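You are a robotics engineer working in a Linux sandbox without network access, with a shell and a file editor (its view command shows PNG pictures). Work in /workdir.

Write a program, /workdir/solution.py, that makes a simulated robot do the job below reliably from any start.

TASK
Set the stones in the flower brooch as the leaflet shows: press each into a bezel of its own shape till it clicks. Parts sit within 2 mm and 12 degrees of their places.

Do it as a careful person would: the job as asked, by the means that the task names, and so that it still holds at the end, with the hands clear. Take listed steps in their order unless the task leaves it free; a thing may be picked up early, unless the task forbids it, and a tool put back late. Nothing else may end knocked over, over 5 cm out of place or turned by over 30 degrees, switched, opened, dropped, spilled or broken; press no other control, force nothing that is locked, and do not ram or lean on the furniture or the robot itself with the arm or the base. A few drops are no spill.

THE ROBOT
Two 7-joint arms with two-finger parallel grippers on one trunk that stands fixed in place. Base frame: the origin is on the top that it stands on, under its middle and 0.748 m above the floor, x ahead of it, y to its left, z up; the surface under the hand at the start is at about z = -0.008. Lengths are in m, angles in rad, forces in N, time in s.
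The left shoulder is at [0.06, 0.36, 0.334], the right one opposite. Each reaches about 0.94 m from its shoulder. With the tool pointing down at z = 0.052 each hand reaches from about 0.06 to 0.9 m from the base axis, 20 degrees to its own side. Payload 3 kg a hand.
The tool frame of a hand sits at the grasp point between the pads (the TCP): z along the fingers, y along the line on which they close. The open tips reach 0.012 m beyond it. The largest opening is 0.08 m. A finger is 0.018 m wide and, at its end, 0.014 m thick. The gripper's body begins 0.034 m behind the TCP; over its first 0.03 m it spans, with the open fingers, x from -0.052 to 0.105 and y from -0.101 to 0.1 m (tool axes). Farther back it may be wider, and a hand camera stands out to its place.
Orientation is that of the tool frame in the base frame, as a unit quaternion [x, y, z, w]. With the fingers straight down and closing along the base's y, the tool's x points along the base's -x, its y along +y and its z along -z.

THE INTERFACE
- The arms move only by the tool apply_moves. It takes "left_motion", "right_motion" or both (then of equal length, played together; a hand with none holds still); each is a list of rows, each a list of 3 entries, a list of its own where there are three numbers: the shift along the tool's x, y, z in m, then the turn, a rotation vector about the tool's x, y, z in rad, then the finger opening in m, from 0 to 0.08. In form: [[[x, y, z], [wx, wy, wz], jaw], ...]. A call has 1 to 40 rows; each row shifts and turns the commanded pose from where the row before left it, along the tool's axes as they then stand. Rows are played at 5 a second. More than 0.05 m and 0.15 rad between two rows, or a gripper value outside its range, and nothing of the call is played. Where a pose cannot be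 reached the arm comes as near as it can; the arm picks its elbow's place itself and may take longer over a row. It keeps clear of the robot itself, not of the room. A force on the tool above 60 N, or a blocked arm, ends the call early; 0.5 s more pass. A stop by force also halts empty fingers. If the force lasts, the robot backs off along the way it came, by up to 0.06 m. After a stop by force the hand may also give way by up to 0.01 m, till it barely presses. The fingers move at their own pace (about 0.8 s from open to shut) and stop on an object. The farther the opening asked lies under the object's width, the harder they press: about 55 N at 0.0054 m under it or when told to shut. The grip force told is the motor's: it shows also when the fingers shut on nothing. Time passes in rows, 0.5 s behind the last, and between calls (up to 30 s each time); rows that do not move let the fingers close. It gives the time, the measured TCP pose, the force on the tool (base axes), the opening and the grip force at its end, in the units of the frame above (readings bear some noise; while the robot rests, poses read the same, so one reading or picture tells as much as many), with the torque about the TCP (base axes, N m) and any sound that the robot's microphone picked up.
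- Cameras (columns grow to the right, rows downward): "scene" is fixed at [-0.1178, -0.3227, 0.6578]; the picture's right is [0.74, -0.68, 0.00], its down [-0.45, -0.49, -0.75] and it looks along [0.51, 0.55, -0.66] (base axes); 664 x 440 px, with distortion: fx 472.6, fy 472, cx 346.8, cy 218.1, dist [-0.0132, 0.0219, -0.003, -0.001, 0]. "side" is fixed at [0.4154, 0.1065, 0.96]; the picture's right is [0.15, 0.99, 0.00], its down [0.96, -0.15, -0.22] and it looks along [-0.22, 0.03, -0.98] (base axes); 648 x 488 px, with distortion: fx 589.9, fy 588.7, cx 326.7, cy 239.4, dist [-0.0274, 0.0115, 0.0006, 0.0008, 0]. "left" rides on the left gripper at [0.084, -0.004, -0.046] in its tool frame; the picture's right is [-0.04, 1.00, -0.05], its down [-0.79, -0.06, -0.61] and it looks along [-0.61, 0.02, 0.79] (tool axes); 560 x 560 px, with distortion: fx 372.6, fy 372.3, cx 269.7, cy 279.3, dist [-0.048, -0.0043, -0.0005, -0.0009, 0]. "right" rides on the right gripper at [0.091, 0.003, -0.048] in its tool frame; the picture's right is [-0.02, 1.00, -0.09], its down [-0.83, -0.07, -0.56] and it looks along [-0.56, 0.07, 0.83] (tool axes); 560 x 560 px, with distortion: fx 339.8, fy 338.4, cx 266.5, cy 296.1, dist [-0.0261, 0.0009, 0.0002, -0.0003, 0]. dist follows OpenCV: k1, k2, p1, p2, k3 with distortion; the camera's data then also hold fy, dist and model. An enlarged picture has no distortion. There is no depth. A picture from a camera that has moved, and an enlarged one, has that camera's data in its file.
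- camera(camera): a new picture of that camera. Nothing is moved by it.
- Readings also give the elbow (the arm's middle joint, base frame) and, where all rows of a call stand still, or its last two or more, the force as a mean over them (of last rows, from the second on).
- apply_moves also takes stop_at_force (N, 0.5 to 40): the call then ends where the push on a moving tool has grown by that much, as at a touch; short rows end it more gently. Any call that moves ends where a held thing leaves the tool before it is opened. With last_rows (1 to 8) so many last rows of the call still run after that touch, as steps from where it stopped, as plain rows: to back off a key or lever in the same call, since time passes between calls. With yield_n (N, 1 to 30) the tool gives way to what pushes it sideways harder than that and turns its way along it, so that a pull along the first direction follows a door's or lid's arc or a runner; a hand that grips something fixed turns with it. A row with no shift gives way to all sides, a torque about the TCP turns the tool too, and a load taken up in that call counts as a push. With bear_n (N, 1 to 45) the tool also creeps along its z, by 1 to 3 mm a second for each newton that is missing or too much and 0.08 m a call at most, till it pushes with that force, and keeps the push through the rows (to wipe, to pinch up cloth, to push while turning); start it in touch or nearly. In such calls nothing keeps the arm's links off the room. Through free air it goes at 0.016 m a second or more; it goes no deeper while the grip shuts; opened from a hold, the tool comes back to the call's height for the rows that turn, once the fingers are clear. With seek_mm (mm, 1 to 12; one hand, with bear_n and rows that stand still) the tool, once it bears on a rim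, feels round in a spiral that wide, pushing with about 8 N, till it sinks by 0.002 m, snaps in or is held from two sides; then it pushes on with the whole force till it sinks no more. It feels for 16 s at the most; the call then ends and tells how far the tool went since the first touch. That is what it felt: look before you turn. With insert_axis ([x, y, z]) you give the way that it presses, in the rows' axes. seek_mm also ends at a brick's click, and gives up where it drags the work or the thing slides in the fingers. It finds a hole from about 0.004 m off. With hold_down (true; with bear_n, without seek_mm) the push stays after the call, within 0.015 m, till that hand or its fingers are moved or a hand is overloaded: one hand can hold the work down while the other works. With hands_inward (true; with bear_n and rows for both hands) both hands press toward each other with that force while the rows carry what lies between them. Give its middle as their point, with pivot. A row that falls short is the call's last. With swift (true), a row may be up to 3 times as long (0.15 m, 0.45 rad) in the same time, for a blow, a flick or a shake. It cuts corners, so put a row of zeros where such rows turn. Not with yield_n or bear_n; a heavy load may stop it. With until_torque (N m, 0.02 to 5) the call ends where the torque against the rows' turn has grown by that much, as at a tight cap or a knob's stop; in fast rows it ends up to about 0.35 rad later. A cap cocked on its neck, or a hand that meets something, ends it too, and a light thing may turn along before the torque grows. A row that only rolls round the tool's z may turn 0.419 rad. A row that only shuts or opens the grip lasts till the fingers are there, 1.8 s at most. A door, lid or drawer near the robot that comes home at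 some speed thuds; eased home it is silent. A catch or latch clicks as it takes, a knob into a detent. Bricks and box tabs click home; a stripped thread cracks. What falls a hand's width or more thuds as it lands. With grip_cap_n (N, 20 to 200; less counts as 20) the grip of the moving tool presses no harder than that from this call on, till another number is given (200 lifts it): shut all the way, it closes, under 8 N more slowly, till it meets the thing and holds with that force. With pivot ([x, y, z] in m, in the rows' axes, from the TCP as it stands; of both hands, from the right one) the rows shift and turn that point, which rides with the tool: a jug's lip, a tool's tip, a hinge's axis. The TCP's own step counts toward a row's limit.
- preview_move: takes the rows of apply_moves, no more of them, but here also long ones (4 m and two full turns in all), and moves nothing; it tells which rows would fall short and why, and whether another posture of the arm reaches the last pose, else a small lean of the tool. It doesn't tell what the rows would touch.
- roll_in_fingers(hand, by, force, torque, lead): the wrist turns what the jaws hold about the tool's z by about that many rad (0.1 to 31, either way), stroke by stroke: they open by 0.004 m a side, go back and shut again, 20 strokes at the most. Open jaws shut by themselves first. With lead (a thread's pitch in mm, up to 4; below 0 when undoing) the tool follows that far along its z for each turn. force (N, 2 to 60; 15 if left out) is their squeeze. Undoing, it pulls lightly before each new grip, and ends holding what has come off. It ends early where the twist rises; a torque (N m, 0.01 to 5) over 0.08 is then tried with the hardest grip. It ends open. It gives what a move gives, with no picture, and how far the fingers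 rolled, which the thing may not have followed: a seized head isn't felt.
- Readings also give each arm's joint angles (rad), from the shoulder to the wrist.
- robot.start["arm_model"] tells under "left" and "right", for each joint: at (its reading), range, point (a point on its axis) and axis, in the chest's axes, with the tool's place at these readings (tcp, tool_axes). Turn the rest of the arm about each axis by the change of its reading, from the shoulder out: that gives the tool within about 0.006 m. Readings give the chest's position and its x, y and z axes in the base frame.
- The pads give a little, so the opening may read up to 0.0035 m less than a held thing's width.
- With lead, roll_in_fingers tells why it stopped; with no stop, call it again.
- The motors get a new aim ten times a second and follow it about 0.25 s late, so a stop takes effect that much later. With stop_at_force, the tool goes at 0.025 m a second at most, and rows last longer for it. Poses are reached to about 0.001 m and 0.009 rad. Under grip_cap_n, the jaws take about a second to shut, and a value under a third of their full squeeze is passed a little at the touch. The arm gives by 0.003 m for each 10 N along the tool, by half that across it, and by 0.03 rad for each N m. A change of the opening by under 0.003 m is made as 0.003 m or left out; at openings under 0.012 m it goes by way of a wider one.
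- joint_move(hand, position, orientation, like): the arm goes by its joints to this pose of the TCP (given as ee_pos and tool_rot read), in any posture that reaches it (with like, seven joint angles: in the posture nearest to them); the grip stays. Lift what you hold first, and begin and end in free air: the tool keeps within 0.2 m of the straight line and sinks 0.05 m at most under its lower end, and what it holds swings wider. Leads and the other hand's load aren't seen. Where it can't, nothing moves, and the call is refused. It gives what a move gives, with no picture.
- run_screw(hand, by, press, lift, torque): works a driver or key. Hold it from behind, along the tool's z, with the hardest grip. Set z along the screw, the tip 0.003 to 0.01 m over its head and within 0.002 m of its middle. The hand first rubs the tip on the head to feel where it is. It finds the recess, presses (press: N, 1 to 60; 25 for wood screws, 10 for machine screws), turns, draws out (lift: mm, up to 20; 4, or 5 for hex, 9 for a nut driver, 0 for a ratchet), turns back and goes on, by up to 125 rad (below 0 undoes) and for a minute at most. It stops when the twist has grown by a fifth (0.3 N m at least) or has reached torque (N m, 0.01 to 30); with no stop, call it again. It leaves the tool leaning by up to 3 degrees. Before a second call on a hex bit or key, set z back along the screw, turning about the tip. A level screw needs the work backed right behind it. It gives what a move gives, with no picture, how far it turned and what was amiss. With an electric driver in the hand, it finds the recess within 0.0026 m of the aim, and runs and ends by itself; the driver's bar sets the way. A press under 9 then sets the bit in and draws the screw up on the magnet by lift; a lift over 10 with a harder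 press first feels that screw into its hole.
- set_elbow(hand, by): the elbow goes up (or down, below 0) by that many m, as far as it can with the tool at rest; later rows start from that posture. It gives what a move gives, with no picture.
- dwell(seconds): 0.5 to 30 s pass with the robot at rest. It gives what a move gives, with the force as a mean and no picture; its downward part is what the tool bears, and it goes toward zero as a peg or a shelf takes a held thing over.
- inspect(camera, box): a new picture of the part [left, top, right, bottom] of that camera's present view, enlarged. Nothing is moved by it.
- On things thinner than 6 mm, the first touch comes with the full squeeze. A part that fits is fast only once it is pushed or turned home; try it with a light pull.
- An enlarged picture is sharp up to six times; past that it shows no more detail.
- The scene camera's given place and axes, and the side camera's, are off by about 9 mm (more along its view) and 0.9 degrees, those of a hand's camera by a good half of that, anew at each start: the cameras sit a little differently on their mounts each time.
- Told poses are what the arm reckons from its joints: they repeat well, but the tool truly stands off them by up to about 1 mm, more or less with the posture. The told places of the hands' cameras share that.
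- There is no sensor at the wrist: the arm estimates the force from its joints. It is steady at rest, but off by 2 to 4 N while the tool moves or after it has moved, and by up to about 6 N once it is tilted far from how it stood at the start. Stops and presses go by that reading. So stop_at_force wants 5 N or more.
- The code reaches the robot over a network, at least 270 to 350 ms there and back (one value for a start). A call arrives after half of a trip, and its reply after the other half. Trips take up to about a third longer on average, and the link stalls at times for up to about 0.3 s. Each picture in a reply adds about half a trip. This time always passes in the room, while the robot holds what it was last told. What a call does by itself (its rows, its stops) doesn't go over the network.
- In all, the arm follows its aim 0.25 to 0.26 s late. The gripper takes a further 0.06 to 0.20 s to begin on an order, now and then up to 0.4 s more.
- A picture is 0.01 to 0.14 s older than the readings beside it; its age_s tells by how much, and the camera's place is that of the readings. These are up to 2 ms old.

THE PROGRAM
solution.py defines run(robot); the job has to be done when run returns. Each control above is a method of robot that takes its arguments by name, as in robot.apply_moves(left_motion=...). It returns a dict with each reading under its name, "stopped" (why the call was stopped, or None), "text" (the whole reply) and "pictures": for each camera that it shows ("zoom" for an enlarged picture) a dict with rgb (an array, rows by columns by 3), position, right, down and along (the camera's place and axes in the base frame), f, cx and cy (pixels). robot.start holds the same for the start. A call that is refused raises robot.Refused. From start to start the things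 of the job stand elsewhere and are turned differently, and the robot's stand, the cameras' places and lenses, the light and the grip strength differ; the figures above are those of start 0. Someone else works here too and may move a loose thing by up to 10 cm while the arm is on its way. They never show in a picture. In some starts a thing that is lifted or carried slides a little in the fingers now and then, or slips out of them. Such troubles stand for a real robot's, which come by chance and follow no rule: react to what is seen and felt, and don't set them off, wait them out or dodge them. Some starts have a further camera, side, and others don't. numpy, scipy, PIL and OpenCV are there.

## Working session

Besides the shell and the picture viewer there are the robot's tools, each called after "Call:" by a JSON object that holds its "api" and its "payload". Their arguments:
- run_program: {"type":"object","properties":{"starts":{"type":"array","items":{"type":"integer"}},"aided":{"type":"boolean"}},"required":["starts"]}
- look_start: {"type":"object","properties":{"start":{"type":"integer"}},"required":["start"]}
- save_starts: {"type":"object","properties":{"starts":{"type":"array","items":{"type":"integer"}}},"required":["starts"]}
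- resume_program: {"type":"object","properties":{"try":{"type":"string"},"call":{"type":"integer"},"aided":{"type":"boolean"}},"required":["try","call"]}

Start 0 reads:
t: 0.0
left_ee_pos: [0.536, 0.3798, 0.3014]
left_tool_rot: [0.0, 1.0, 0.0, 0.0]
left_ft_force: [0.0, 0.0, 0.0]
left_ft_torque: [0.0, 0.0, 0.0]
left_width: 0.08
left_gripper_force: 0.0
left_joint angles: [-0.058, -0.176, 0.016, 2.354, 0.002, 0.963, -0.044]
left_elbow: [0.086, 0.36, 0.66]
right_ee_pos: [0.4846, -0.0267, 0.2685]
right_tool_rot: [0.0, 1.0, 0.0, 0.0]
right_ft_force: [0.0, 0.0, 0.0]
right_ft_torque: [0.0, 0.0, 0.0]
right_width: 0.08
right_gripper_force: 0.1
right_joint angles: [0.585, 0.049, 0.082, 2.182, -0.005, 0.909, 0.668]
right_elbow: [0.1378, -0.3009, 0.646]
chest position: [0.0001, -0.0, 0.3339]
chest axes: [[1.0, -0.0003, 0.0], [0.0003, 1.0, 0.0], [0.0, 0.0, 1.0]]
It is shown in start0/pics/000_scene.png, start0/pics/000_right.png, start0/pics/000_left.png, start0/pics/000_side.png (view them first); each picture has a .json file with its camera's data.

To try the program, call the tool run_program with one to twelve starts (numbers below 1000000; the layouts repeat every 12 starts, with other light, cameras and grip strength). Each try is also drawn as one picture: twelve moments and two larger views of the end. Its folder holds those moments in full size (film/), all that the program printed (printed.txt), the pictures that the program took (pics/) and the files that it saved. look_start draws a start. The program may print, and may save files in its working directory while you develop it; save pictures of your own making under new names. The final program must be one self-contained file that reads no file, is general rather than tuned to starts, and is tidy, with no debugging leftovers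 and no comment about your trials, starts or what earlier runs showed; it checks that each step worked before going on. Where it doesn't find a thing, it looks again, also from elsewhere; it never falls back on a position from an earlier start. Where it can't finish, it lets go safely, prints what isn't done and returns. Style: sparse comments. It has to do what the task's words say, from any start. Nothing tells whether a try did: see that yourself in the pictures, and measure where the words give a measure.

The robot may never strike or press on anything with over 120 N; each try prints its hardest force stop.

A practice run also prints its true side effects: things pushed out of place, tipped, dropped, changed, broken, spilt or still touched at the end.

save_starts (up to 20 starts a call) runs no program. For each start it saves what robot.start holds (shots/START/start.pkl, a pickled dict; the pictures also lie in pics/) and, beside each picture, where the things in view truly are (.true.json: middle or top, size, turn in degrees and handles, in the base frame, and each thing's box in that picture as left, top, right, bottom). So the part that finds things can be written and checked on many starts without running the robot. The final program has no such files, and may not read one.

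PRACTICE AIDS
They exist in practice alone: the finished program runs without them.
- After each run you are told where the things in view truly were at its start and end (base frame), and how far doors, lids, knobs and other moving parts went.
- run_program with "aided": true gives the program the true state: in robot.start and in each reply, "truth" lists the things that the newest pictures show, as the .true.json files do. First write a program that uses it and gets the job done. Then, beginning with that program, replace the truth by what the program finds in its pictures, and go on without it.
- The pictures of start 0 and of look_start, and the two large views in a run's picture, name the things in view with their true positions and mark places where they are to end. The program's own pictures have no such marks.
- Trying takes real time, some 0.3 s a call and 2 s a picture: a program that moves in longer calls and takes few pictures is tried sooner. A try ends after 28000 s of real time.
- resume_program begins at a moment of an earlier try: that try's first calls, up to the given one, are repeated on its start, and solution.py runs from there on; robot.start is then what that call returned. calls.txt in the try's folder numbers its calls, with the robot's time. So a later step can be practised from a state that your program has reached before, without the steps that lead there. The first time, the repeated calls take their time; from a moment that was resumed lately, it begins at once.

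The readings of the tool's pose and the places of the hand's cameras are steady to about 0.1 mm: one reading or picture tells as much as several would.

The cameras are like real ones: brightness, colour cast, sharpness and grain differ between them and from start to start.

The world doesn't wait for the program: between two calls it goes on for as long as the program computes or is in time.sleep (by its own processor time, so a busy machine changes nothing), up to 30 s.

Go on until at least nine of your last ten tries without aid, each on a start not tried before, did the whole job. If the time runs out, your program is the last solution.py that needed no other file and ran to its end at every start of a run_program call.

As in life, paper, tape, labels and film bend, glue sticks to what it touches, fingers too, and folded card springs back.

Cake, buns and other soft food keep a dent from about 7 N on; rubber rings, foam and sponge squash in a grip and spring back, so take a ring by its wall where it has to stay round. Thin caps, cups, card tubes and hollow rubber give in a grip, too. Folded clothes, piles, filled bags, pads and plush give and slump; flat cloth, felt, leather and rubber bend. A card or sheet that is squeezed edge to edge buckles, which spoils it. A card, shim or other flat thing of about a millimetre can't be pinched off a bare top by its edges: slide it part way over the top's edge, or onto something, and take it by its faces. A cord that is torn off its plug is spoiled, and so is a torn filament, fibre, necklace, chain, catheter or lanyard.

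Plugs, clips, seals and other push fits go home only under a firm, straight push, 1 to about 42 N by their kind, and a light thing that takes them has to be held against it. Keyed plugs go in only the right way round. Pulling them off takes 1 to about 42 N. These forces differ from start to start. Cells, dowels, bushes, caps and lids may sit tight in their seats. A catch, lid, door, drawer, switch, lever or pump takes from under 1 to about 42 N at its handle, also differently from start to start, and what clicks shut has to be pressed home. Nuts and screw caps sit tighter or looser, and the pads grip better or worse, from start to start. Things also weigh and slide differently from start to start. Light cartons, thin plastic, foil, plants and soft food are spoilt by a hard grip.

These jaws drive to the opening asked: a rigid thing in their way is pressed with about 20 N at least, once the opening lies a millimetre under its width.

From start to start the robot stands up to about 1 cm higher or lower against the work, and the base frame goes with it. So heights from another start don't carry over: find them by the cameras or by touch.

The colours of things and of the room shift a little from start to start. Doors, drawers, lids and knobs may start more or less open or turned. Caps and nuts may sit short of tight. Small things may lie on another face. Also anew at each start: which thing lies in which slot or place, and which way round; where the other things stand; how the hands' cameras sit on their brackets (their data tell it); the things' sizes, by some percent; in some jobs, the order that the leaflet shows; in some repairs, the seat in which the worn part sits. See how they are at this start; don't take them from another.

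```bash
cd /workdir; ls -laR . | head -50; cat start0/pics/*.json; nproc; python3 -V; pip list 2>/dev/null
```

```text
.:
total 16
drwxr-xr-x  4 agent agent 4096 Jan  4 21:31 .
drwxr-xr-x 22 root  root  4096 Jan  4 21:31 ..
drwxr-xr-x  2 agent agent 4096 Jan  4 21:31 pics
drwxr-xr-x  3 agent agent 4096 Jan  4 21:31 start0

./pics:
total 8
drwxr-xr-x 2 agent agent 4096 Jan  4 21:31 .
drwxr-xr-x 4 agent agent 4096 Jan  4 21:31 ..

./start0:
total 12
drwxr-xr-x 3 agent agent 4096 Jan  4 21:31 .
drwxr-xr-x 4 agent agent 4096 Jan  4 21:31 ..
drwxr-xr-x 2 agent agent 4096 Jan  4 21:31 pics

./start0/pics:
total 1648
drwxr-xr-x 2 agent agent   4096 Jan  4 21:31 .
drwxr-xr-x 3 agent agent   4096 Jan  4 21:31 ..
-rw-r--r-- 1 agent agent    277 Jan  1  1970 000_left.json
-rw-r--r-- 1 agent agent 313819 Jan  1  1970 000_left.png
-rw-r--r-- 1 agent agent    278 Jan  1  1970 000_right.json
-rw-r--r-- 1 agent agent 389056 Jan  1  1970 000_right.png
-rw-r--r-- 1 agent agent    276 Jan  1  1970 000_scene.json
-rw-r--r-- 1 agent agent 462600 Jan  1  1970 000_scene.png
-rw-r--r-- 1 agent agent    270 Jan  1  1970 000_side.json
-rw-r--r-- 1 agent agent 491624 Jan  1  1970 000_side.png
{"position": [0.452, 0.3771, 0.3464], "right": [0.0378, 0.9981, 0.0489], "down": [0.7921, -0.0598, 0.6074], "along": [0.6092, 0.0158, -0.7928], "f": 372.6, "cx": 269.7, "cy": 279.3, "fy": 372.3, "dist": [-0.048, -0.0043, -0.0005, -0.0009, 0], "model": "radial", "age_s": 0.094}{"position": [0.3946, -0.0226, 0.3165], "right": [0.0183, 0.9954, 0.0938], "down": [0.8289, -0.0676, 0.5552], "along": [0.5591, 0.0676, -0.8264], "f": 339.8, "cx": 266.5, "cy": 296.1, "fy": 338.4, "dist": [-0.0261, 0.0009, 0.0002, -0.0003, 0], "model": "radial", "age_s": 0.089}{"position": [-0.1178, -0.3227, 0.6578], "right": [0.7366, -0.6763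, 0.0], "down": [-0.4466, -0.4864, -0.751], "along": [0.5079, 0.5532, -0.6603], "f": 472.6, "cx": 346.8, "cy": 218.1, "fy": 472.0, "dist": [-0.0132, 0.0219, -0.003, -0.001, 0], "model": "radial", "age_s": 0.07}{"position": [0.4154, 0.1065, 0.96], "right": [0.1548, 0.9879, 0.0], "down": [0.9639, -0.151, -0.2194], "along": [-0.2167, 0.034, -0.9756], "f": 589.9, "cx": 326.7, "cy": 239.4, "fy": 588.7, "dist": [-0.0274, 0.0115, 0.0006, 0.0008, 0], "model": "radial", "age_s": 0.09}2
Python 3.13.15
```

View /workdir/start0/pics/000_scene.png

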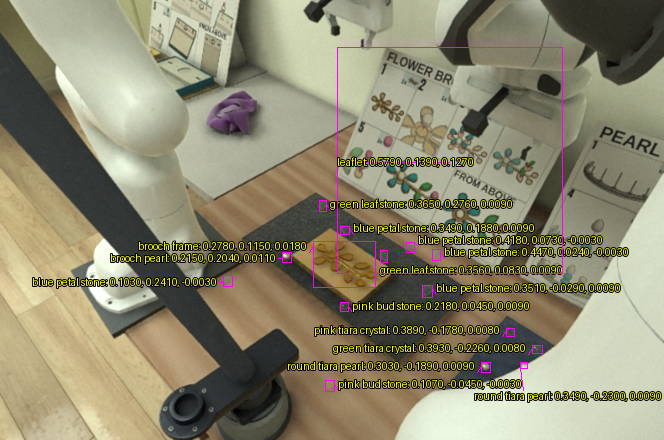

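View /workdir/start0/pics/000_right.png

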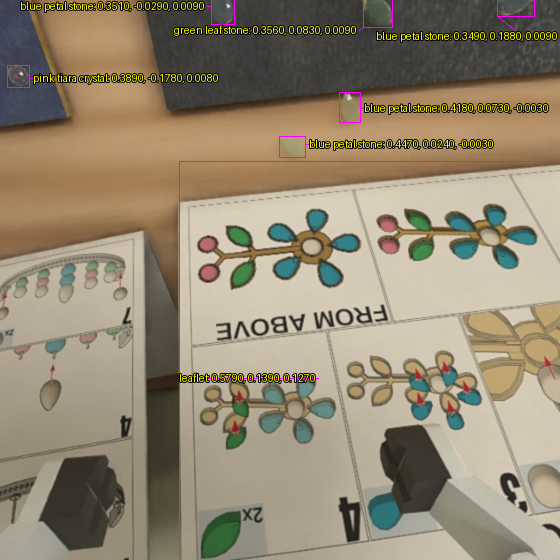

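View /workdir/start0/pics/000_left.png

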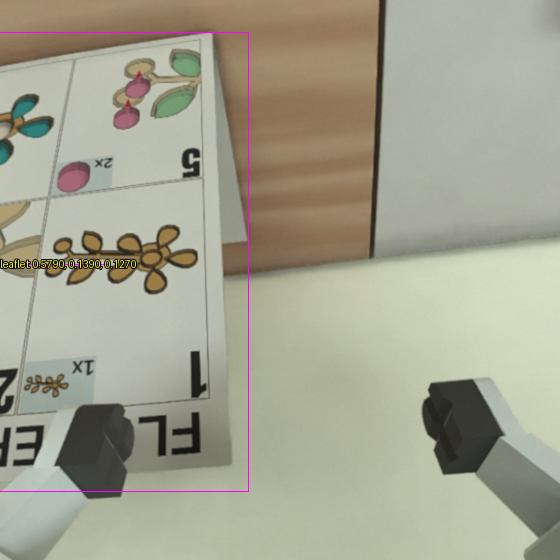

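View /workdir/start0/pics/000_side.png

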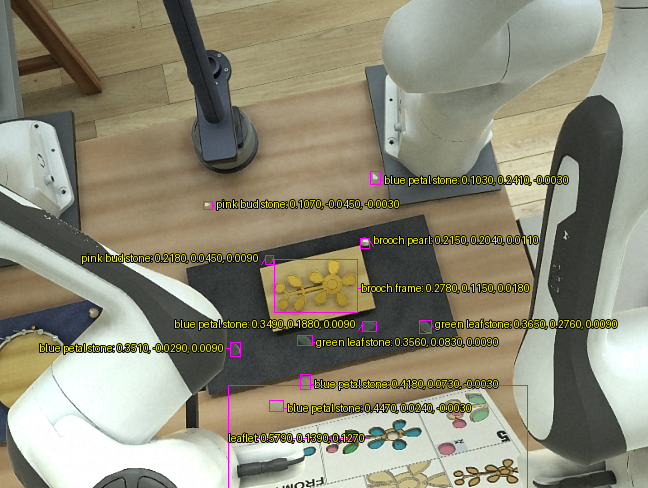

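Call:
{"api": "save_starts", "payload": {"starts": [0,1,2,3,4,5,6,7,8,9,10,11,12,13,14,15,16,17,18,19]}}

```text
shots/0: start.pkl, pics/000_scene.true.json, pics/000_right.true.json, pics/000_left.true.json, pics/000_side.true.json
shots/1: start.pkl, pics/000_scene.true.json, pics/000_right.true.json, pics/000_left.true.json, pics/000_side.true.json
shots/2: start.pkl, pics/000_scene.true.json, pics/000_right.true.json, pics/000_left.true.json, pics/000_side.true.json
shots/3: start.pkl, pics/000_scene.true.json, pics/000_right.true.json, pics/000_left.true.json, pics/000_side.true.json
shots/4: start.pkl, pics/000_scene.true.json, pics/000_right.true.json, pics/000_left.true.json, pics/000_side.true.json
shots/5: start.pkl, pics/000_scene.true.json, pics/000_right.true.json, pics/000_left.true.json, pics/000_side.true.json
shots/6: start.pkl, pics/000_scene.true.json, pics/000_right.true.json, pics/000_left.true.json, pics/000_side.true.json
shots/7: start.pkl, pics/000_scene.true.json, pics/000_right.true.json, pics/000_left.true.json, pics/000_side.true.json
shots/8: start.pkl, pics/000_scene.true.json, pics/000_right.true.json, pics/000_left.true.json, pics/000_side.true.json
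shots/9: start.pkl, pics/000_scene.true.json, pics/000_right.true.json, pics/000_left.true.json, pics/000_side.true.json
shots/10: start.pkl, pics/000_scene.true.json, pics/000_right.true.json, pics/000_left.true.json, pics/000_side.true.json
shots/11: start.pkl, pics/000_scene.true.json, pics/000_right.true.json, pics/000_left.true.json, pics/000_side.true.json
shots/12: start.pkl, pics/000_scene.true.json, pics/000_right.true.json, pics/000_left.true.json, pics/000_side.true.json
shots/13: start.pkl, pics/000_scene.true.json, pics/000_right.true.json, pics/000_left.true.json, pics/000_side.true.json
shots/14: start.pkl, pics/000_scene.true.json, pics/000_right.true.json, pics/000_left.true.json, pics/000_side.true.json
shots/15: start.pkl, pics/000_scene.true.json, pics/000_right.true.json, pics/000_left.true.json, pics/000_side.true.json
shots/16: start.pkl, pics/000_scene.true.json, pics/000_right.true.json, pics/000_left.true.json, pics/000_side.true.json
shots/17: start.pkl, pics/000_scene.true.json, pics/000_right.true.json, pics/000_left.true.json, pics/000_side.true.json
shots/18: start.pkl, pics/000_scene.true.json, pics/000_right.true.json, pics/000_left.true.json, pics/000_side.true.json
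shots/19: start.pkl, pics/000_scene.true.json, pics/000_right.true.json, pics/000_left.true.json, pics/000_side.true.json
```

```bash
cd /workdir; ls shots/0 shots/0/pics; cat shots/0/pics/000_side.true.json; echo; python3 -c "
import pickle
s=pickle.load(open('shots/0/start.pkl','rb'))
for k,v in s.items():
    if k=='pictures':
        for c,p in v.items(): print(c,{a:(b.shape if a=='rgb' else b) for a,b in p.items()})
    else: print(k,repr(v))
"
```

```text
shots/0:
pics
start.pkl

shots/0/pics:
000_left.json
000_left.png
000_left.true.json
000_right.json
000_right.png
000_right.true.json
000_scene.json
000_scene.png
000_scene.true.json
000_side.json
000_side.png
000_side.true.json
{"time_s": 0.0, "things": [{"name": "blue petal stone", "centre": [0.447, 0.024, -0.003], "size": [0.023, 0.015, 0.011], "yaw": -119.0, "tilt": 0, "foot_top_z": [-0.008, 0.003], "box": [269, 400, 283, 411]}, {"name": "blue petal stone", "centre": [0.103, 0.241, -0.003], "size": [0.023, 0.015, 0.011], "yaw": -159.0, "tilt": 0, "foot_top_z": [-0.008, 0.003], "box": [370, 171, 380, 184]}, {"name": "blue petal stone", "centre": [0.351, -0.029, 0.009], "size": [0.023, 0.015, 0.011], "yaw": -164.0, "tilt": 0, "foot_top_z": [0.004, 0.015], "box": [230, 342, 240, 356]}, {"name": "blue petal stone", "centre": [0.418, 0.073, -0.003], "size": [0.023, 0.015, 0.011], "yaw": -164.0, "tilt": 0, "foot_top_z": [-0.008, 0.003], "box": [300, 374, 310, 389]}, {"name": "blue petal stone", "centre": [0.349, 0.188, 0.009], "size": [0.023, 0.015, 0.011], "yaw": 92.0, "tilt": 0, "foot_top_z": [0.004, 0.015], "box": [362, 321, 376, 331]}, {"name": "green leaf stone", "centre": [0.356, 0.083, 0.009], "size": [0.026, 0.013, 0.011], "yaw": -124.0, "tilt": 0, "foot_top_z": [0.004, 0.015], "box": [297, 335, 312, 345]},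 {"name": "green leaf stone", "centre": [0.365, 0.276, 0.009], "size": [0.026, 0.013, 0.011], "yaw": -146.0, "tilt": 0, "foot_top_z": [0.004, 0.015], "box": [419, 320, 431, 333]}, {"name": "pink bud stone", "centre": [0.218, 0.045, 0.009], "size": [0.013, 0.013, 0.011], "yaw": 146.0, "tilt": 0, "foot_top_z": [0.004, 0.015], "box": [265, 255, 273, 264]}, {"name": "pink bud stone", "centre": [0.107, -0.045, -0.003], "size": [0.013, 0.013, 0.011], "yaw": -47.0, "tilt": 0, "foot_top_z": [-0.008, 0.002], "box": [203, 201, 212, 209]}, {"name": "brooch pearl", "centre": [0.215, 0.204, 0.011], "size": [0.016, 0.016, 0.014], "yaw": -60.0, "tilt": 0, "foot_top_z": [0.004, 0.018], "box": [360, 238, 369, 248]}, {"name": "leaflet", "centre": [0.579, 0.139, 0.127], "size": [0.429, 0.197, 0.271], "yaw": -87.0, "tilt": 0, "foot_top_z": [-0.008, 0.263], "box": [228, 385, 527, 492]}, {"name": "pink tiara crystal", "centre": [0.389, -0.178, 0.008], "size": [0.013, 0.013, 0.009], "yaw": -46.0, "tilt": 0, "foot_top_z": [0.003, 0.012]}, {"name": "green tiara crystal", "centre": [0.393, -0.226, 0.008], "size": [0.013, 0.013, 0.009], "yaw": -66.0, "tilt": 0, "foot_top_z": [0.003, 0.012]}, {"name": "brooch frame", "centre": [0.278, 0.115, 0.018], "size": [0.131, 0.076, 0.01], "yaw": -86.0, "tilt": 0, "foot_top_z": [0.013, 0.023], "box": [274, 259, 357, 312]}, {"name": "round tiara pearl", "centre": [0.303, -0.189, 0.009], "size": [0.013, 0.013, 0.012], "yaw": -86.0, "tilt": 0, "foot_top_z": [0.003, 0.015]}, {"name": "round tiara pearl", "centre": [0.349, -0.23, 0.009], "size": [0.013, 0.013, 0.012], "yaw": -86.0, "tilt": 0, "foot_top_z": [0.003, 0.015]}]}
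stopped None
text 't: 0.0\nleft_ee_pos: [0.536, 0.3798, 0.3014]\nleft_tool_rot: [0.0, 1.0, 0.0, 0.0]\nleft_ft_force: [0.0, 0.0, 0.0]\nleft_ft_torque: [0.0, 0.0, 0.0]\nleft_width: 0.08\nleft_gripper_force: 0.0\nleft_joint angles: [-0.058, -0.176, 0.016, 2.354, 0.002, 0.963, -0.044]\nleft_elbow: [0.086, 0.36, 0.66]\nright_ee_pos: [0.4846, -0.0267, 0.2685]\nright_tool_rot: [0.0, 1.0, 0.0, 0.0]\nright_ft_force: [0.0, 0.0, 0.0]\nright_ft_torque: [0.0, 0.0, 0.0]\nright_width: 0.08\nright_gripper_force: 0.1\nright_joint angles: [0.585, 0.049, 0.082, 2.182, -0.005, 0.909, 0.668]\nright_elbow: [0.1378, -0.3009, 0.646]\nchest position: [0.0001, -0.0, 0.3339]\nchest axes: [[1.0, -0.0003, 0.0], [0.0003, 1.0, 0.0], [0.0, 0.0, 1.0]]'
t 0.0
left_ee_pos [0.536, 0.3798, 0.3014]
left_tool_rot [0.0, 1.0, 0.0, 0.0]
left_ft_force [0.0, 0.0, 0.0]
left_ft_torque [0.0, 0.0, 0.0]
left_width 0.08
left_gripper_force 0.0
left_joint angles [-0.058, -0.176, 0.016, 2.354, 0.002, 0.963, -0.044]
left_elbow [0.086, 0.36, 0.66]
right_ee_pos [0.4846, -0.0267, 0.2685]
right_tool_rot [0.0, 1.0, 0.0, 0.0]
right_ft_force [0.0, 0.0, 0.0]
right_ft_torque [0.0, 0.0, 0.0]
right_width 0.08
right_gripper_force 0.1
right_joint angles [0.585, 0.049, 0.082, 2.182, -0.005, 0.909, 0.668]
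right_elbow [0.1378, -0.3009, 0.646]
chest position [0.0001, -0.0, 0.3339]
chest axes [[1.0, -0.0003, 0.0], [0.0003, 1.0, 0.0], [0.0, 0.0, 1.0]]
scene {'position': array([-0.1178, -0.3227,  0.6578]), 'right': array([ 0.7366, -0.6763,  0.    ]), 'down': array([-0.4466, -0.4864, -0.751 ]), 'along': array([ 0.5079,  0.5532, -0.6603]), 'f': 472.6, 'cx': 346.8, 'cy': 218.1, 'fy': 472.0, 'dist': array([-0.0132,  0.0219, -0.003 , -0.001 ,  0.    ]), 'model': 'radial', 'age_s': 0.07, 'rgb': (440, 664, 3)}
right {'position': array([ 0.3946, -0.0226,  0.3165]), 'right': array([0.0183, 0.9954, 0.0938]), 'down': array([ 0.8289, -0.0676,  0.5552]), 'along': array([ 0.5591,  0.0676, -0.8264]), 'f': 339.8, 'cx': 266.5, 'cy': 296.1, 'fy': 338.4, 'dist': array([-0.0261,  0.0009,  0.0002, -0.0003,  0.    ]), 'model': 'radial', 'age_s': 0.089, 'rgb': (560, 560, 3)}
left {'position': array([0.452 , 0.3771, 0.3464]), 'right': array([0.0378, 0.9981, 0.0489]), 'down': array([ 0.7921, -0.0598,  0.6074]), 'along': array([ 0.6092,  0.0158, -0.7928]), 'f': 372.6, 'cx': 269.7, 'cy': 279.3, 'fy': 372.3, 'dist': array([-0.048 , -0.0043, -0.0005, -0.0009,  0.    ]), 'model': 'radial', 'age_s': 0.094, 'rgb': (560, 560, 3)}
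side {'position': array([0.4154, 0.1065, 0.96  ]), 'right': array([0.1548, 0.9879, 0.    ]), 'down': array([ 0.9639, -0.151 , -0.2194]), 'along': array([-0.2167,  0.034 , -0.9756]), 'f': 589.9, 'cx': 326.7, 'cy': 239.4, 'fy': 588.7, 'dist': array([-0.0274,  0.0115,  0.0006,  0.0008,  0.    ]), 'model': 'radial', 'age_s': 0.09, 'rgb': (488, 648, 3)}
arm_model {'left': {'at': [-0.0576, -0.17663, 0.01571, 2.3541, 0.00227, 0.9636, -0.04311], 'range': [[-2.86234, 2.86234], [-1.72788, 1.72788], [-2.86234, 2.86234], [0.10472, 3.03687], [-2.86234, 2.86234], [-0.57596, 3.12414], [-3.64774, 2.07694]], 'point': [[0.06, 0.36, 0.0], [0.06, 0.36, 0.0], [0.0046, 0.3568, 0.3111], [0.0857, 0.3602, 0.3256], [0.4479, 0.3759, 0.1744], [0.4479, 0.3759, 0.1744], [0.5358, 0.3798, 0.0675]], 'axis': [[0.0, 0.0, -1.0], [-0.0576, 0.9983, 0.0], [0.1754, 0.0101, -0.9844], [-0.0422, 0.9991, 0.0028], [-0.8207, -0.0362, 0.5702], [-0.0435, 0.9991, 0.0008], [-0.0004, -0.0009, 1.0]], 'slides': [False, False, False, False, False, False, False], 'tcp': [0.5359, 0.3799, -0.0325], 'tool_axes': [[-1.0, -0.0004, -0.0004], [-0.0004, 1.0, 0.0009], [0.0004, 0.0009, -1.0]]}, 'right': {'at': [0.58451, 0.04869, 0.08203, 2.18253, -0.00489, 0.90949, 0.66898], 'range': [[-2.86234, 2.86234], [-1.72788, 1.72788], [-2.86234, 2.86234], [0.10472, 3.03687], [-2.86234, 2.86234], [-0.57596, 3.12414], [-3.64774, 2.07694]], 'point': [[0.06, -0.36, 0.0], [0.06, -0.36, 0.0], [0.0728, -0.3515, 0.3157], [0.1376, -0.3006, 0.3117], [0.4154, -0.0813, 0.1413], [0.4154, -0.0813, 0.1413], [0.4845, -0.0266, 0.0344]], 'axis': [[0.0, 0.0, 1.0], [-0.5518, 0.834, 0.0], [0.0406, 0.0268, 0.9988], [-0.6181, 0.7861, 0.004], [0.6194, 0.4902, -0.6133], [-0.6205, 0.7842, 0.0001], [0.0008, 0.0008, -1.0]], 'slides': [False, False, False, False, False, False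, False], 'tcp': [0.4845, -0.0265, -0.0656], 'tool_axes': [[-1.0, -0.0003, -0.0008], [-0.0003, 1.0, 0.0008], [0.0008, 0.0008, -1.0]]}}
```

```bash
cd /workdir; mkdir -p dev tmp; cat > dev/truth.py <<'E'
import json,glob
def truth(s):
    T={}
    for f in glob.glob(f'/workdir/shots/{s}/pics/*.true.json'):
        for t in json.load(open(f))['things']:
            T[(t['name'],tuple(t.get('centre',t.get('top',[]))))]=t
    return sorted(T.values(),key=lambda t:t['name'])
if __name__=='__main__':
    import pickle
    for s in range(14):
        st=pickle.load(open(f'/workdir/shots/{s}/start.pkl','rb'))
        print('==',s,st['left_ee_pos'],st['right_ee_pos'],list(st['pictures']),st['pictures']['scene']['position'])
        for t in truth(s): print('  ',t['name'][:18],t.get('centre'),t['size'],t['yaw'],t['tilt'],t['foot_top_z'][0])
E
python3 dev/truth.py | head -130
python3 -c "
from PIL import Image
for cam,(w,h) in (('side',(648,488)),('scene',(664,440))):
  for b in (0,6):
    M=Image.new('RGB',(w*3,h*2))
    for i in range(6):
        M.paste(Image.open(f'shots/{b+i}/pics/000_{cam}.png'),(i%3*w,i//3*h))
    M.save(f'tmp/{cam}{b}.png')
"
```

```text
== 0 [0.536, 0.3798, 0.3014] [0.4846, -0.0267, 0.2685] ['scene', 'right', 'left', 'side'] [-0.1178 -0.3227  0.6578]
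   blue petal stone [0.447, 0.024, -0.003] [0.023, 0.015, 0.011] -119.0 0 -0.008
   blue petal stone [0.103, 0.241, -0.003] [0.023, 0.015, 0.011] -159.0 0 -0.008
   blue petal stone [0.351, -0.029, 0.009] [0.023, 0.015, 0.011] -164.0 0 0.004
   blue petal stone [0.418, 0.073, -0.003] [0.023, 0.015, 0.011] -164.0 0 -0.008
   blue petal stone [0.349, 0.188, 0.009] [0.023, 0.015, 0.011] 92.0 0 0.004
   brooch frame [0.278, 0.115, 0.018] [0.131, 0.076, 0.01] -86.0 0 0.013
   brooch pearl [0.215, 0.204, 0.011] [0.016, 0.016, 0.014] -60.0 0 0.004
   green leaf stone [0.356, 0.083, 0.009] [0.026, 0.013, 0.011] -124.0 0 0.004
   green leaf stone [0.365, 0.276, 0.009] [0.026, 0.013, 0.011] -146.0 0 0.004
   green tiara crysta [0.393, -0.226, 0.008] [0.013, 0.013, 0.009] -66.0 0 0.003
   leaflet [0.579, 0.139, 0.127] [0.429, 0.197, 0.271] -87.0 0 -0.008
   pink bud stone [0.218, 0.045, 0.009] [0.013, 0.013, 0.011] 146.0 0 0.004
   pink bud stone [0.107, -0.045, -0.003] [0.013, 0.013, 0.011] -47.0 0 -0.008
   pink tiara crystal [0.389, -0.178, 0.008] [0.013, 0.013, 0.009] -46.0 0 0.003
   round tiara pearl [0.303, -0.189, 0.009] [0.013, 0.013, 0.012] -86.0 0 0.003
   round tiara pearl [0.349, -0.23, 0.009] [0.013, 0.013, 0.012] -86.0 0 0.003
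== 1 [0.5273, 0.4168, 0.2571] [0.6183, -0.1066, 0.2934] ['scene', 'right', 'left', 'side'] [-0.1013  0.0164  0.8756]
   blue petal stone [0.351, 0.158, 0.015] [0.021, 0.013, 0.01] -39.0 0 0.01
   blue petal stone [0.139, 0.19, 0.004] [0.021, 0.013, 0.01] 51.0 0 -0.001
   blue petal stone [0.316, -0.072, 0.015] [0.021, 0.013, 0.01] -95.0 0 0.01
   blue petal stone [0.123, -0.084, 0.004] [0.021, 0.013, 0.01] -60.0 0 -0.001
   blue petal stone [0.146, 0.108, 0.004] [0.021, 0.013, 0.01] -90.0 0 -0.001
   brooch pearl [0.271, 0.339, 0.005] [0.014, 0.014, 0.012] 166.0 95 -0.005
   green leaf stone [0.095, 0.069, 0.004] [0.023, 0.011, 0.01] -114.0 0 -0.001
   green leaf stone [0.386, -0.054, 0.004] [0.023, 0.011, 0.01] -92.0 0 -0.001
   green tiara crysta [0.318, -0.216, 0.015] [0.013, 0.013, 0.01] -76.0 0 0.01
   leaflet [0.523, 0.131, 0.127] [0.405, 0.186, 0.256] -96.0 0 -0.001
   leaflet [0.56, -0.42, 0.127] [0.405, 0.186, 0.256] -92.0 0 -0.001
   pink bud stone [0.365, 0.014, 0.015] [0.012, 0.012, 0.01] -142.0 0 0.01
   pink bud stone [0.333, 0.261, 0.015] [0.012, 0.012, 0.01] -16.0 0 0.01
   pink tiara crystal [0.322, -0.168, 0.015] [0.013, 0.013, 0.01] -56.0 0 0.01Traceback (most recent call last):
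  File "/workdir/dev/truth.py", line 13, in <module>
    for t in truth(s): print('  ',t['name'][:18],t.get('centre'),t['size'],t['yaw'],t['tilt'],t['foot_top_z'][0])
                                                                 ~^^^^^^^^
KeyError: 'size'
```

View /workdir/tmp/side0.png

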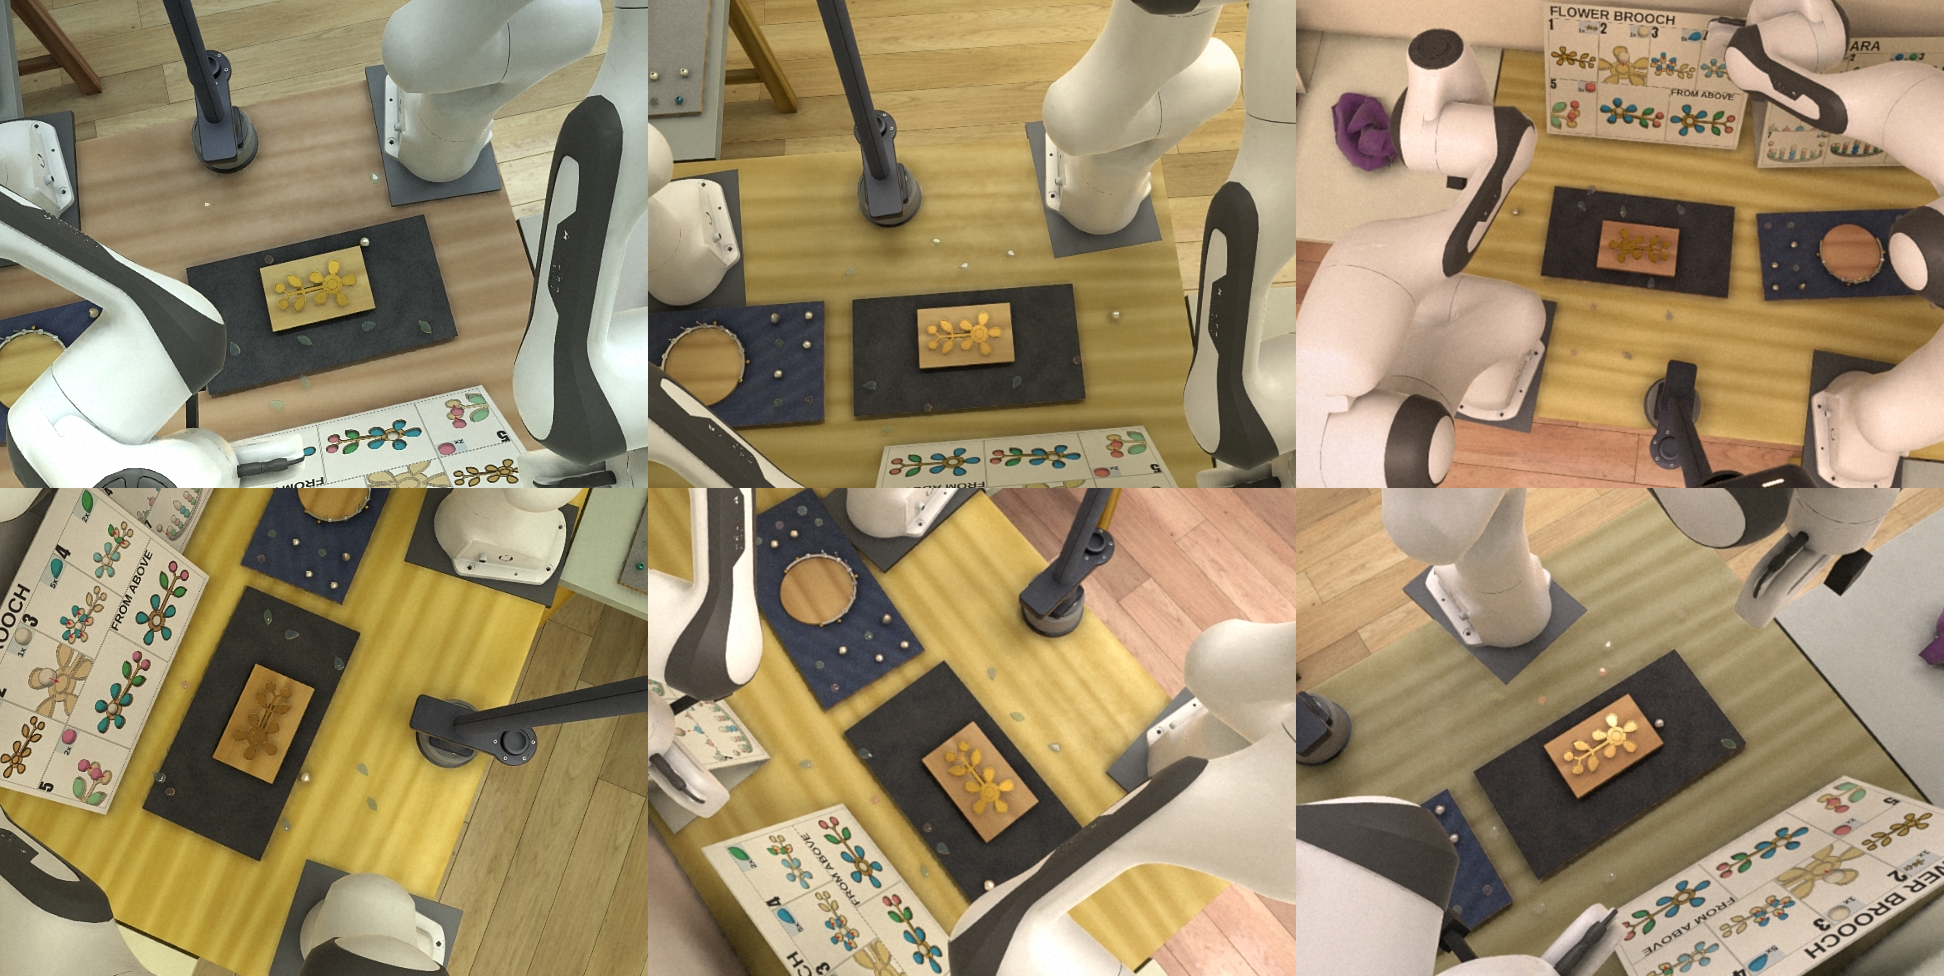

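View /workdir/tmp/side6.png

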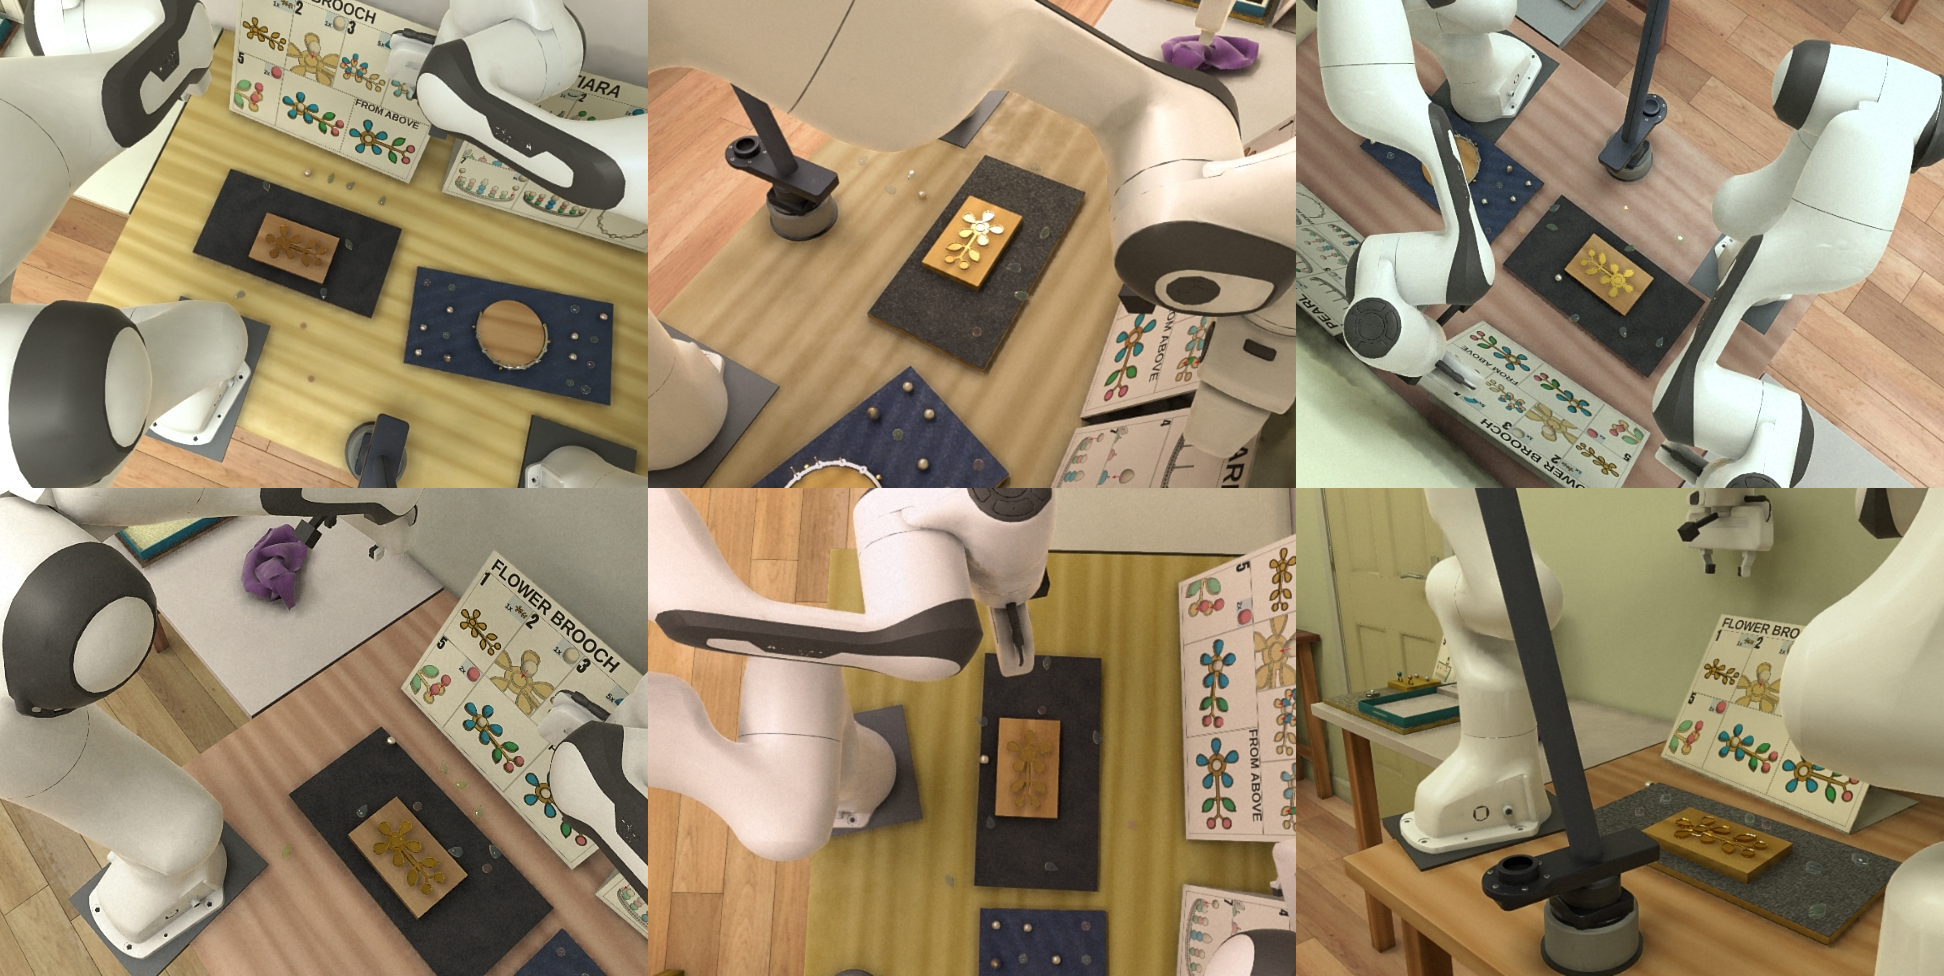

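```bash
cd /workdir; cat > dev/truth.py <<'E'
import json,glob
def truth(s):
    T={}
    for f in glob.glob(f'/workdir/shots/{s}/pics/*.true.json'):
        for t in json.load(open(f))['things']:
            T[(t['name'],tuple(t.get('centre',t.get('top',[]))))]=t
    return sorted(T.values(),key=lambda t:t['name'])
if __name__=='__main__':
    import pickle
    for s in range(1,20):
        st=pickle.load(open(f'/workdir/shots/{s}/start.pkl','rb'))
        print('==',s,st['left_ee_pos'],st['right_ee_pos'],len(st['pictures']),st['pictures']['scene']['position'])
        o={}
        for t in truth(s):
            if 'size' not in t:
                if s==1: print(t)
                continue
            if 'stone' in t['name'] or 'brooch' in t['name'] or (t['name']=='leaflet' and t['centre'][1]>-0.1):
                o.setdefault((t['name'].split()[-2 if 'stone' in t['name'] else -1],tuple(int(x*1000) for x in t['size'])),[]).append('(%d,%d,%d;%d%s)'%(t['centre'][0]*1000,t['centre'][1]*1000,t['foot_top_z'][0]*1000,t['yaw'],' T%d'%t['tilt'] if t['tilt'] else ''))
        if s<14:
          for k,v in o.items(): print(' ',k[0],*k[1],*v)
        else: print([(k,v) for k,v in o.items() if k[0] in('frame','pearl')])
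E
python3 dev/truth.py
```

```text
== 1 [0.5273, 0.4168, 0.2571] [0.6183, -0.1066, 0.2934] 4 [-0.1013  0.0164  0.8756]
{'name': 'purple cloth', 'centre': [0.51, 0.686, 0.022], 'corners': [[0.433, 0.685, 0.019], [0.463, 0.595, 0.011], [0.622, 0.724, 0.012], [0.594, 0.792, -0.001]], 'top_z': 0.056, 'own_corners': [[0.502, 0.698, -0.001], [0.463, 0.595, 0.011], [0.465, 0.647, 0.055], [0.594, 0.792, -0.001]], 'lies_open': 0.26, 'box': [467, 75, 566, 263]}
  petal 21 13 10 (351,158,10;-39) (139,190,-1;51) (316,-72,10;-95) (123,-84,-1;-60) (146,108,-1;-90)
  pearl 14 14 12 (271,339,-5;166 T95)
  leaf 23 11 10 (95,69,-1;-114) (386,-54,-1;-92)
  leaflet 405 186 256 (523,131,-1;-96)
  bud 12 12 10 (365,14,10;-142) (333,261,10;-16)
== 2 [0.3402, 0.4025, 0.3129] [0.6025, -0.0393, 0.2547] 4 [ 0.4397 -0.4493  0.7138]
  petal 22 14 10 (230,81,7;5) (365,250,7;-140) (396,46,7;40) (173,34,-5;23) (403,240,7;159)
  pearl 15 15 13 (330,387,-5;2)
  leaf 25 12 10 (78,103,-5;-107) (370,164,7;-169)
  leaflet 413 189 261 (632,162,-5;-85)
  bud 13 13 10 (65,209,-5;35) (163,188,-5;-154)
== 3 [0.5259, 0.4007, 0.3155] [0.6613, -0.0435, 0.3158] 4 [-0.1137 -0.3775  0.8192]
  petal 23 15 11 (208,-54,9;-48) (206,219,-3;-53) (423,212,9;-19) (295,-75,9;-161) (115,99,-3;146)
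  pearl 16 16 14 (200,139,-3;-48)
  leaf 26 13 11 (342,-92,9;109) (86,146,-3;140)
  leaflet 429 197 271 (572,78,-3;-93)
  bud 13 13 11 (397,229,9;141) (437,57,-3;-27)
== 4 [0.5499, 0.3858, 0.2859] [0.5824, -0.1209, 0.2721] 4 [-0.072  -0.2962  0.8269]
  petal 23 15 11 (186,172,-8;-63) (431,159,4;98) (491,-101,-8;-33) (164,9,-8;55) (411,-39,4;114)
  pearl 16 16 14 (421,248,4;-137)
  leaf 26 13 11 (475,161,-8;-113) (189,93,-8;-68)
  leaflet 410 188 259 (606,185,-8;-96)
  bud 14 14 11 (452,23,-8;-115) (425,117,4;26)
== 5 [0.4436, 0.5047, 0.3416] [0.5422, 0.0129, 0.3386] 4 [-0.0216 -0.1598  0.7491]
  petal 22 14 10 (490,156,0;-98) (279,549,0;-173) (446,57,0;-116) (230,426,0;123) (319,87,0;140)
  frame 122 71 9 (347,292,20;-103)
  pearl 14 14 13 (385,378,11;-59)
  leaf 24 12 10 (165,237,0;45) (483,429,11;-163)
  leaflet 427 196 270 (675,282,0;-107)
  bud 13 13 10 (220,283,0;169) (256,385,0;168)
== 6 [0.4315, 0.5197, 0.2977] [0.5628, 0.0864, 0.2758] 4 [-0.1311 -0.2579  0.5627]
  petal 22 14 10 (491,199,-8;-37) (196,340,-8;137) (250,181,4;-164) (429,366,4;-143) (479,125,-8;-8)
  frame 125 72 9 (319,265,13;-92)
  pearl 15 15 13 (488,295,-8;-37)
  leaf 25 12 10 (493,244,-8;-9) (362,164,4;44)
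  leaflet 429 197 271 (653,286,-8;-96)
  bud 13 13 10 (178,200,-8;160) (88,153,-8;80)
== 7 [0.4856, 0.4317, 0.2632] [0.6394, -0.1234, 0.2536] 4 [-0.2026 -0.3828  0.7977]
  petal 21 13 10 (96,111,-3;-175) (17,148,-3;80) (354,56,9;-157) (291,275,-3;-6) (110,157,-3;-89)
  pearl 14 14 13 (151,125,-3;140)
  leaf 24 12 10 (387,16,9;9) (368,140,9;85)
  leaflet 416 191 263 (611,101,-3;-86)
  bud 12 12 10 (462,231,-3;-4) (357,-68,9;-82)
== 8 [0.4649, 0.4804, 0.3464] [0.554, 0.017, 0.2936] 4 [0.0541 0.0414 1.0141]
  petal 22 14 10 (354,114,12;-46) (293,285,12;-175) (320,214,12;53) (187,-59,12;148) (87,197,0;107)
  frame 124 72 9 (240,119,20;-93)
  pearl 15 15 13 (305,40,12;-55)
  leaf 24 12 10 (168,124,12;-42) (225,-37,12;110)
  leaflet 407 187 257 (550,170,0;-88)
  bud 13 13 10 (98,63,0;-43) (265,-89,0;166)
== 9 [0.5401, 0.4427, 0.3214] [0.484, -0.0334, 0.2631] 4 [0.1787 0.7594 0.85  ]
  petal 23 15 11 (379,54,9;122) (490,163,-4;46) (466,67,-4;26) (424,8,9;76) (328,209,9;9)
  frame 133 77 10 (319,105,18;-98)
  pearl 16 16 14 (458,259,9;168)
  leaf 26 13 11 (484,120,-4;136) (193,255,-4;17)
  leaflet 429 197 271 (622,94,-4;-99)
  bud 14 14 11 (393,0,9;41) (397,148,9;22)
== 10 [0.3211, 0.4881, 0.2776] [0.5577, 0.0527, 0.3154] 4 [-0.186  -0.1928  0.6344]
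  petal 22 14 10 (280,397,5;148) (392,561,-7;-68) (344,147,5;-32) (459,334,5;103) (263,235,5;91)
  frame 122 71 9 (338,306,14;-104)
  pearl 15 15 13 (273,334,5;-177)
  leaf 24 12 10 (405,471,5;75) (182,158,-7;109)
  bud 13 13 10 (381,395,5;159) (484,188,-7;3)
== 11 [0.5519, 0.418, 0.3506] [0.5252, -0.0488, 0.2565] 4 [ 0.5454 -0.5443  0.7077]
  petal 24 15 11 (303,-44,9;-75) (70,53,-4;-15) (367,-60,9;85) (284,241,9;29) (111,194,-9;-90 T90)
  pearl 16 16 14 (305,319,-9;-160 T95)
  leaf 27 13 11 (229,-110,9;178) (338,110,9;50)
  leaflet 422 193 266 (525,229,-4;-87)
  bud 14 14 11 (345,83,9;87) (218,222,9;-105)
== 12 [0.4928, 0.4566, 0.2728] [0.5314, -0.1021, 0.3166] 4 [-0.0211 -0.251   0.845 ]
  petal 23 15 11 (447,24,-8;-119) (103,241,-8;-159) (351,-29,4;-164) (418,73,-8;-164) (349,188,4;92)
  frame 131 76 10 (278,115,13;-86)
  pearl 16 16 14 (215,204,4;-60)
  leaf 26 13 11 (356,83,4;-124) (365,276,4;-146)
  leaflet 429 197 271 (579,139,-8;-87)
  bud 13 13 11 (218,45,4;146) (107,-45,-8;-47)
== 13 [0.4755, 0.3888, 0.2969] [0.5583, -0.0518, 0.2818] 4 [-0.2592 -0.3308  0.6401]
  petal 21 13 10 (351,158,10;-39) (139,190,-1;51) (316,-72,10;-95) (123,-84,-1;-60) (146,108,-1;-90)
  frame 119 69 9 (265,90,19;-96)
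  pearl 14 14 12 (272,338,-5;172 T95)
  leaf 23 11 10 (95,69,-1;-114) (386,-54,-1;-92)
  leaflet 405 186 256 (523,131,-1;-96)
  bud 12 12 10 (365,14,10;-142) (333,261,10;-16)
== 14 [0.4905, 0.4592, 0.2971] [0.685, -0.0342, 0.2928] 4 [-0.1054 -0.2862  0.7923]
[(('pearl', (15, 15, 13)), ['(330,387,-5;2)'])]
== 15 [0.4974, 0.4514, 0.2851] [0.4845, 0.015, 0.3475] 4 [-0.2668 -0.3369  0.7193]
[(('frame', (131, 76, 10)), ['(290,78,19;-95)']), (('pearl', (16, 16, 14)), ['(200,139,-3;-48)'])]
== 16 [0.5487, 0.434, 0.2692] [0.5355, -0.1624, 0.2916] 4 [-0.1699 -0.3018  0.7981]
[(('pearl', (16, 16, 14)), ['(421,248,4;-137)'])]
== 17 [0.4314, 0.524, 0.3079] [0.588, 0.1012, 0.327] 4 [ 0.0264 -0.1927  0.6781]
[(('frame', (122, 71, 9)), ['(347,292,20;-103)']), (('pearl', (14, 14, 13)), ['(385,378,11;-59)'])]
== 18 [0.4806, 0.4982, 0.3445] [0.5551, 0.0702, 0.3405] 4 [-0.1581 -0.2415  0.621 ]
[(('frame', (125, 72, 9)), ['(319,265,13;-92)']), (('pearl', (15, 15, 13)), ['(488,295,-8;-37)'])]
== 19 [0.5523, 0.3812, 0.3323] [0.6436, -0.1046, 0.3429] 4 [ 0.385  -0.6515  0.6608]
[(('pearl', (14, 14, 13)), ['(151,125,-3;140)'])]
```

Call:
{"api": "look_start", "payload": {"start": 1}}

```text
t: 0.0
left_ee_pos: [0.5273, 0.4168, 0.2571]
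left_tool_rot: [0.0, 1.0, 0.0, 0.0]
left_ft_force: [0.0, 0.0, 0.0]
left_ft_torque: [0.0, 0.0, 0.0]
left_width: 0.08
left_gripper_force: 0.0
left_joint angles: [-0.147, -0.131, 0.024, 2.428, 0.005, 0.845, -0.124]
left_elbow: [0.1012, 0.364, 0.658]
right_ee_pos: [0.6183, -0.1066, 0.2934]
right_tool_rot: [0.001, 1.0, 0.0, 0.001]
right_ft_force: [0.0, 0.0, 0.0]
right_ft_torque: [0.0, 0.0, 0.0]
right_width: 0.08
right_gripper_force: 0.1
right_joint angles: [0.323, 0.23, 0.112, 1.873, -0.03, 1.04, 0.447]
right_elbow: [0.2009, -0.303, 0.6231]
chest position: [0.0001, -0.0002, 0.334]
chest axes: [[1.0, -0.0005, 0.0], [0.0005, 1.0, 0.0], [0.0, 0.0, 1.0]]
head pan, tilt: [0.272, 1.196]
pictures: runs/002_start1/pics/000_scene.png, runs/002_start1/pics/000_right.png, runs/002_start1/pics/000_left.png, runs/002_start1/pics/000_side.png
```

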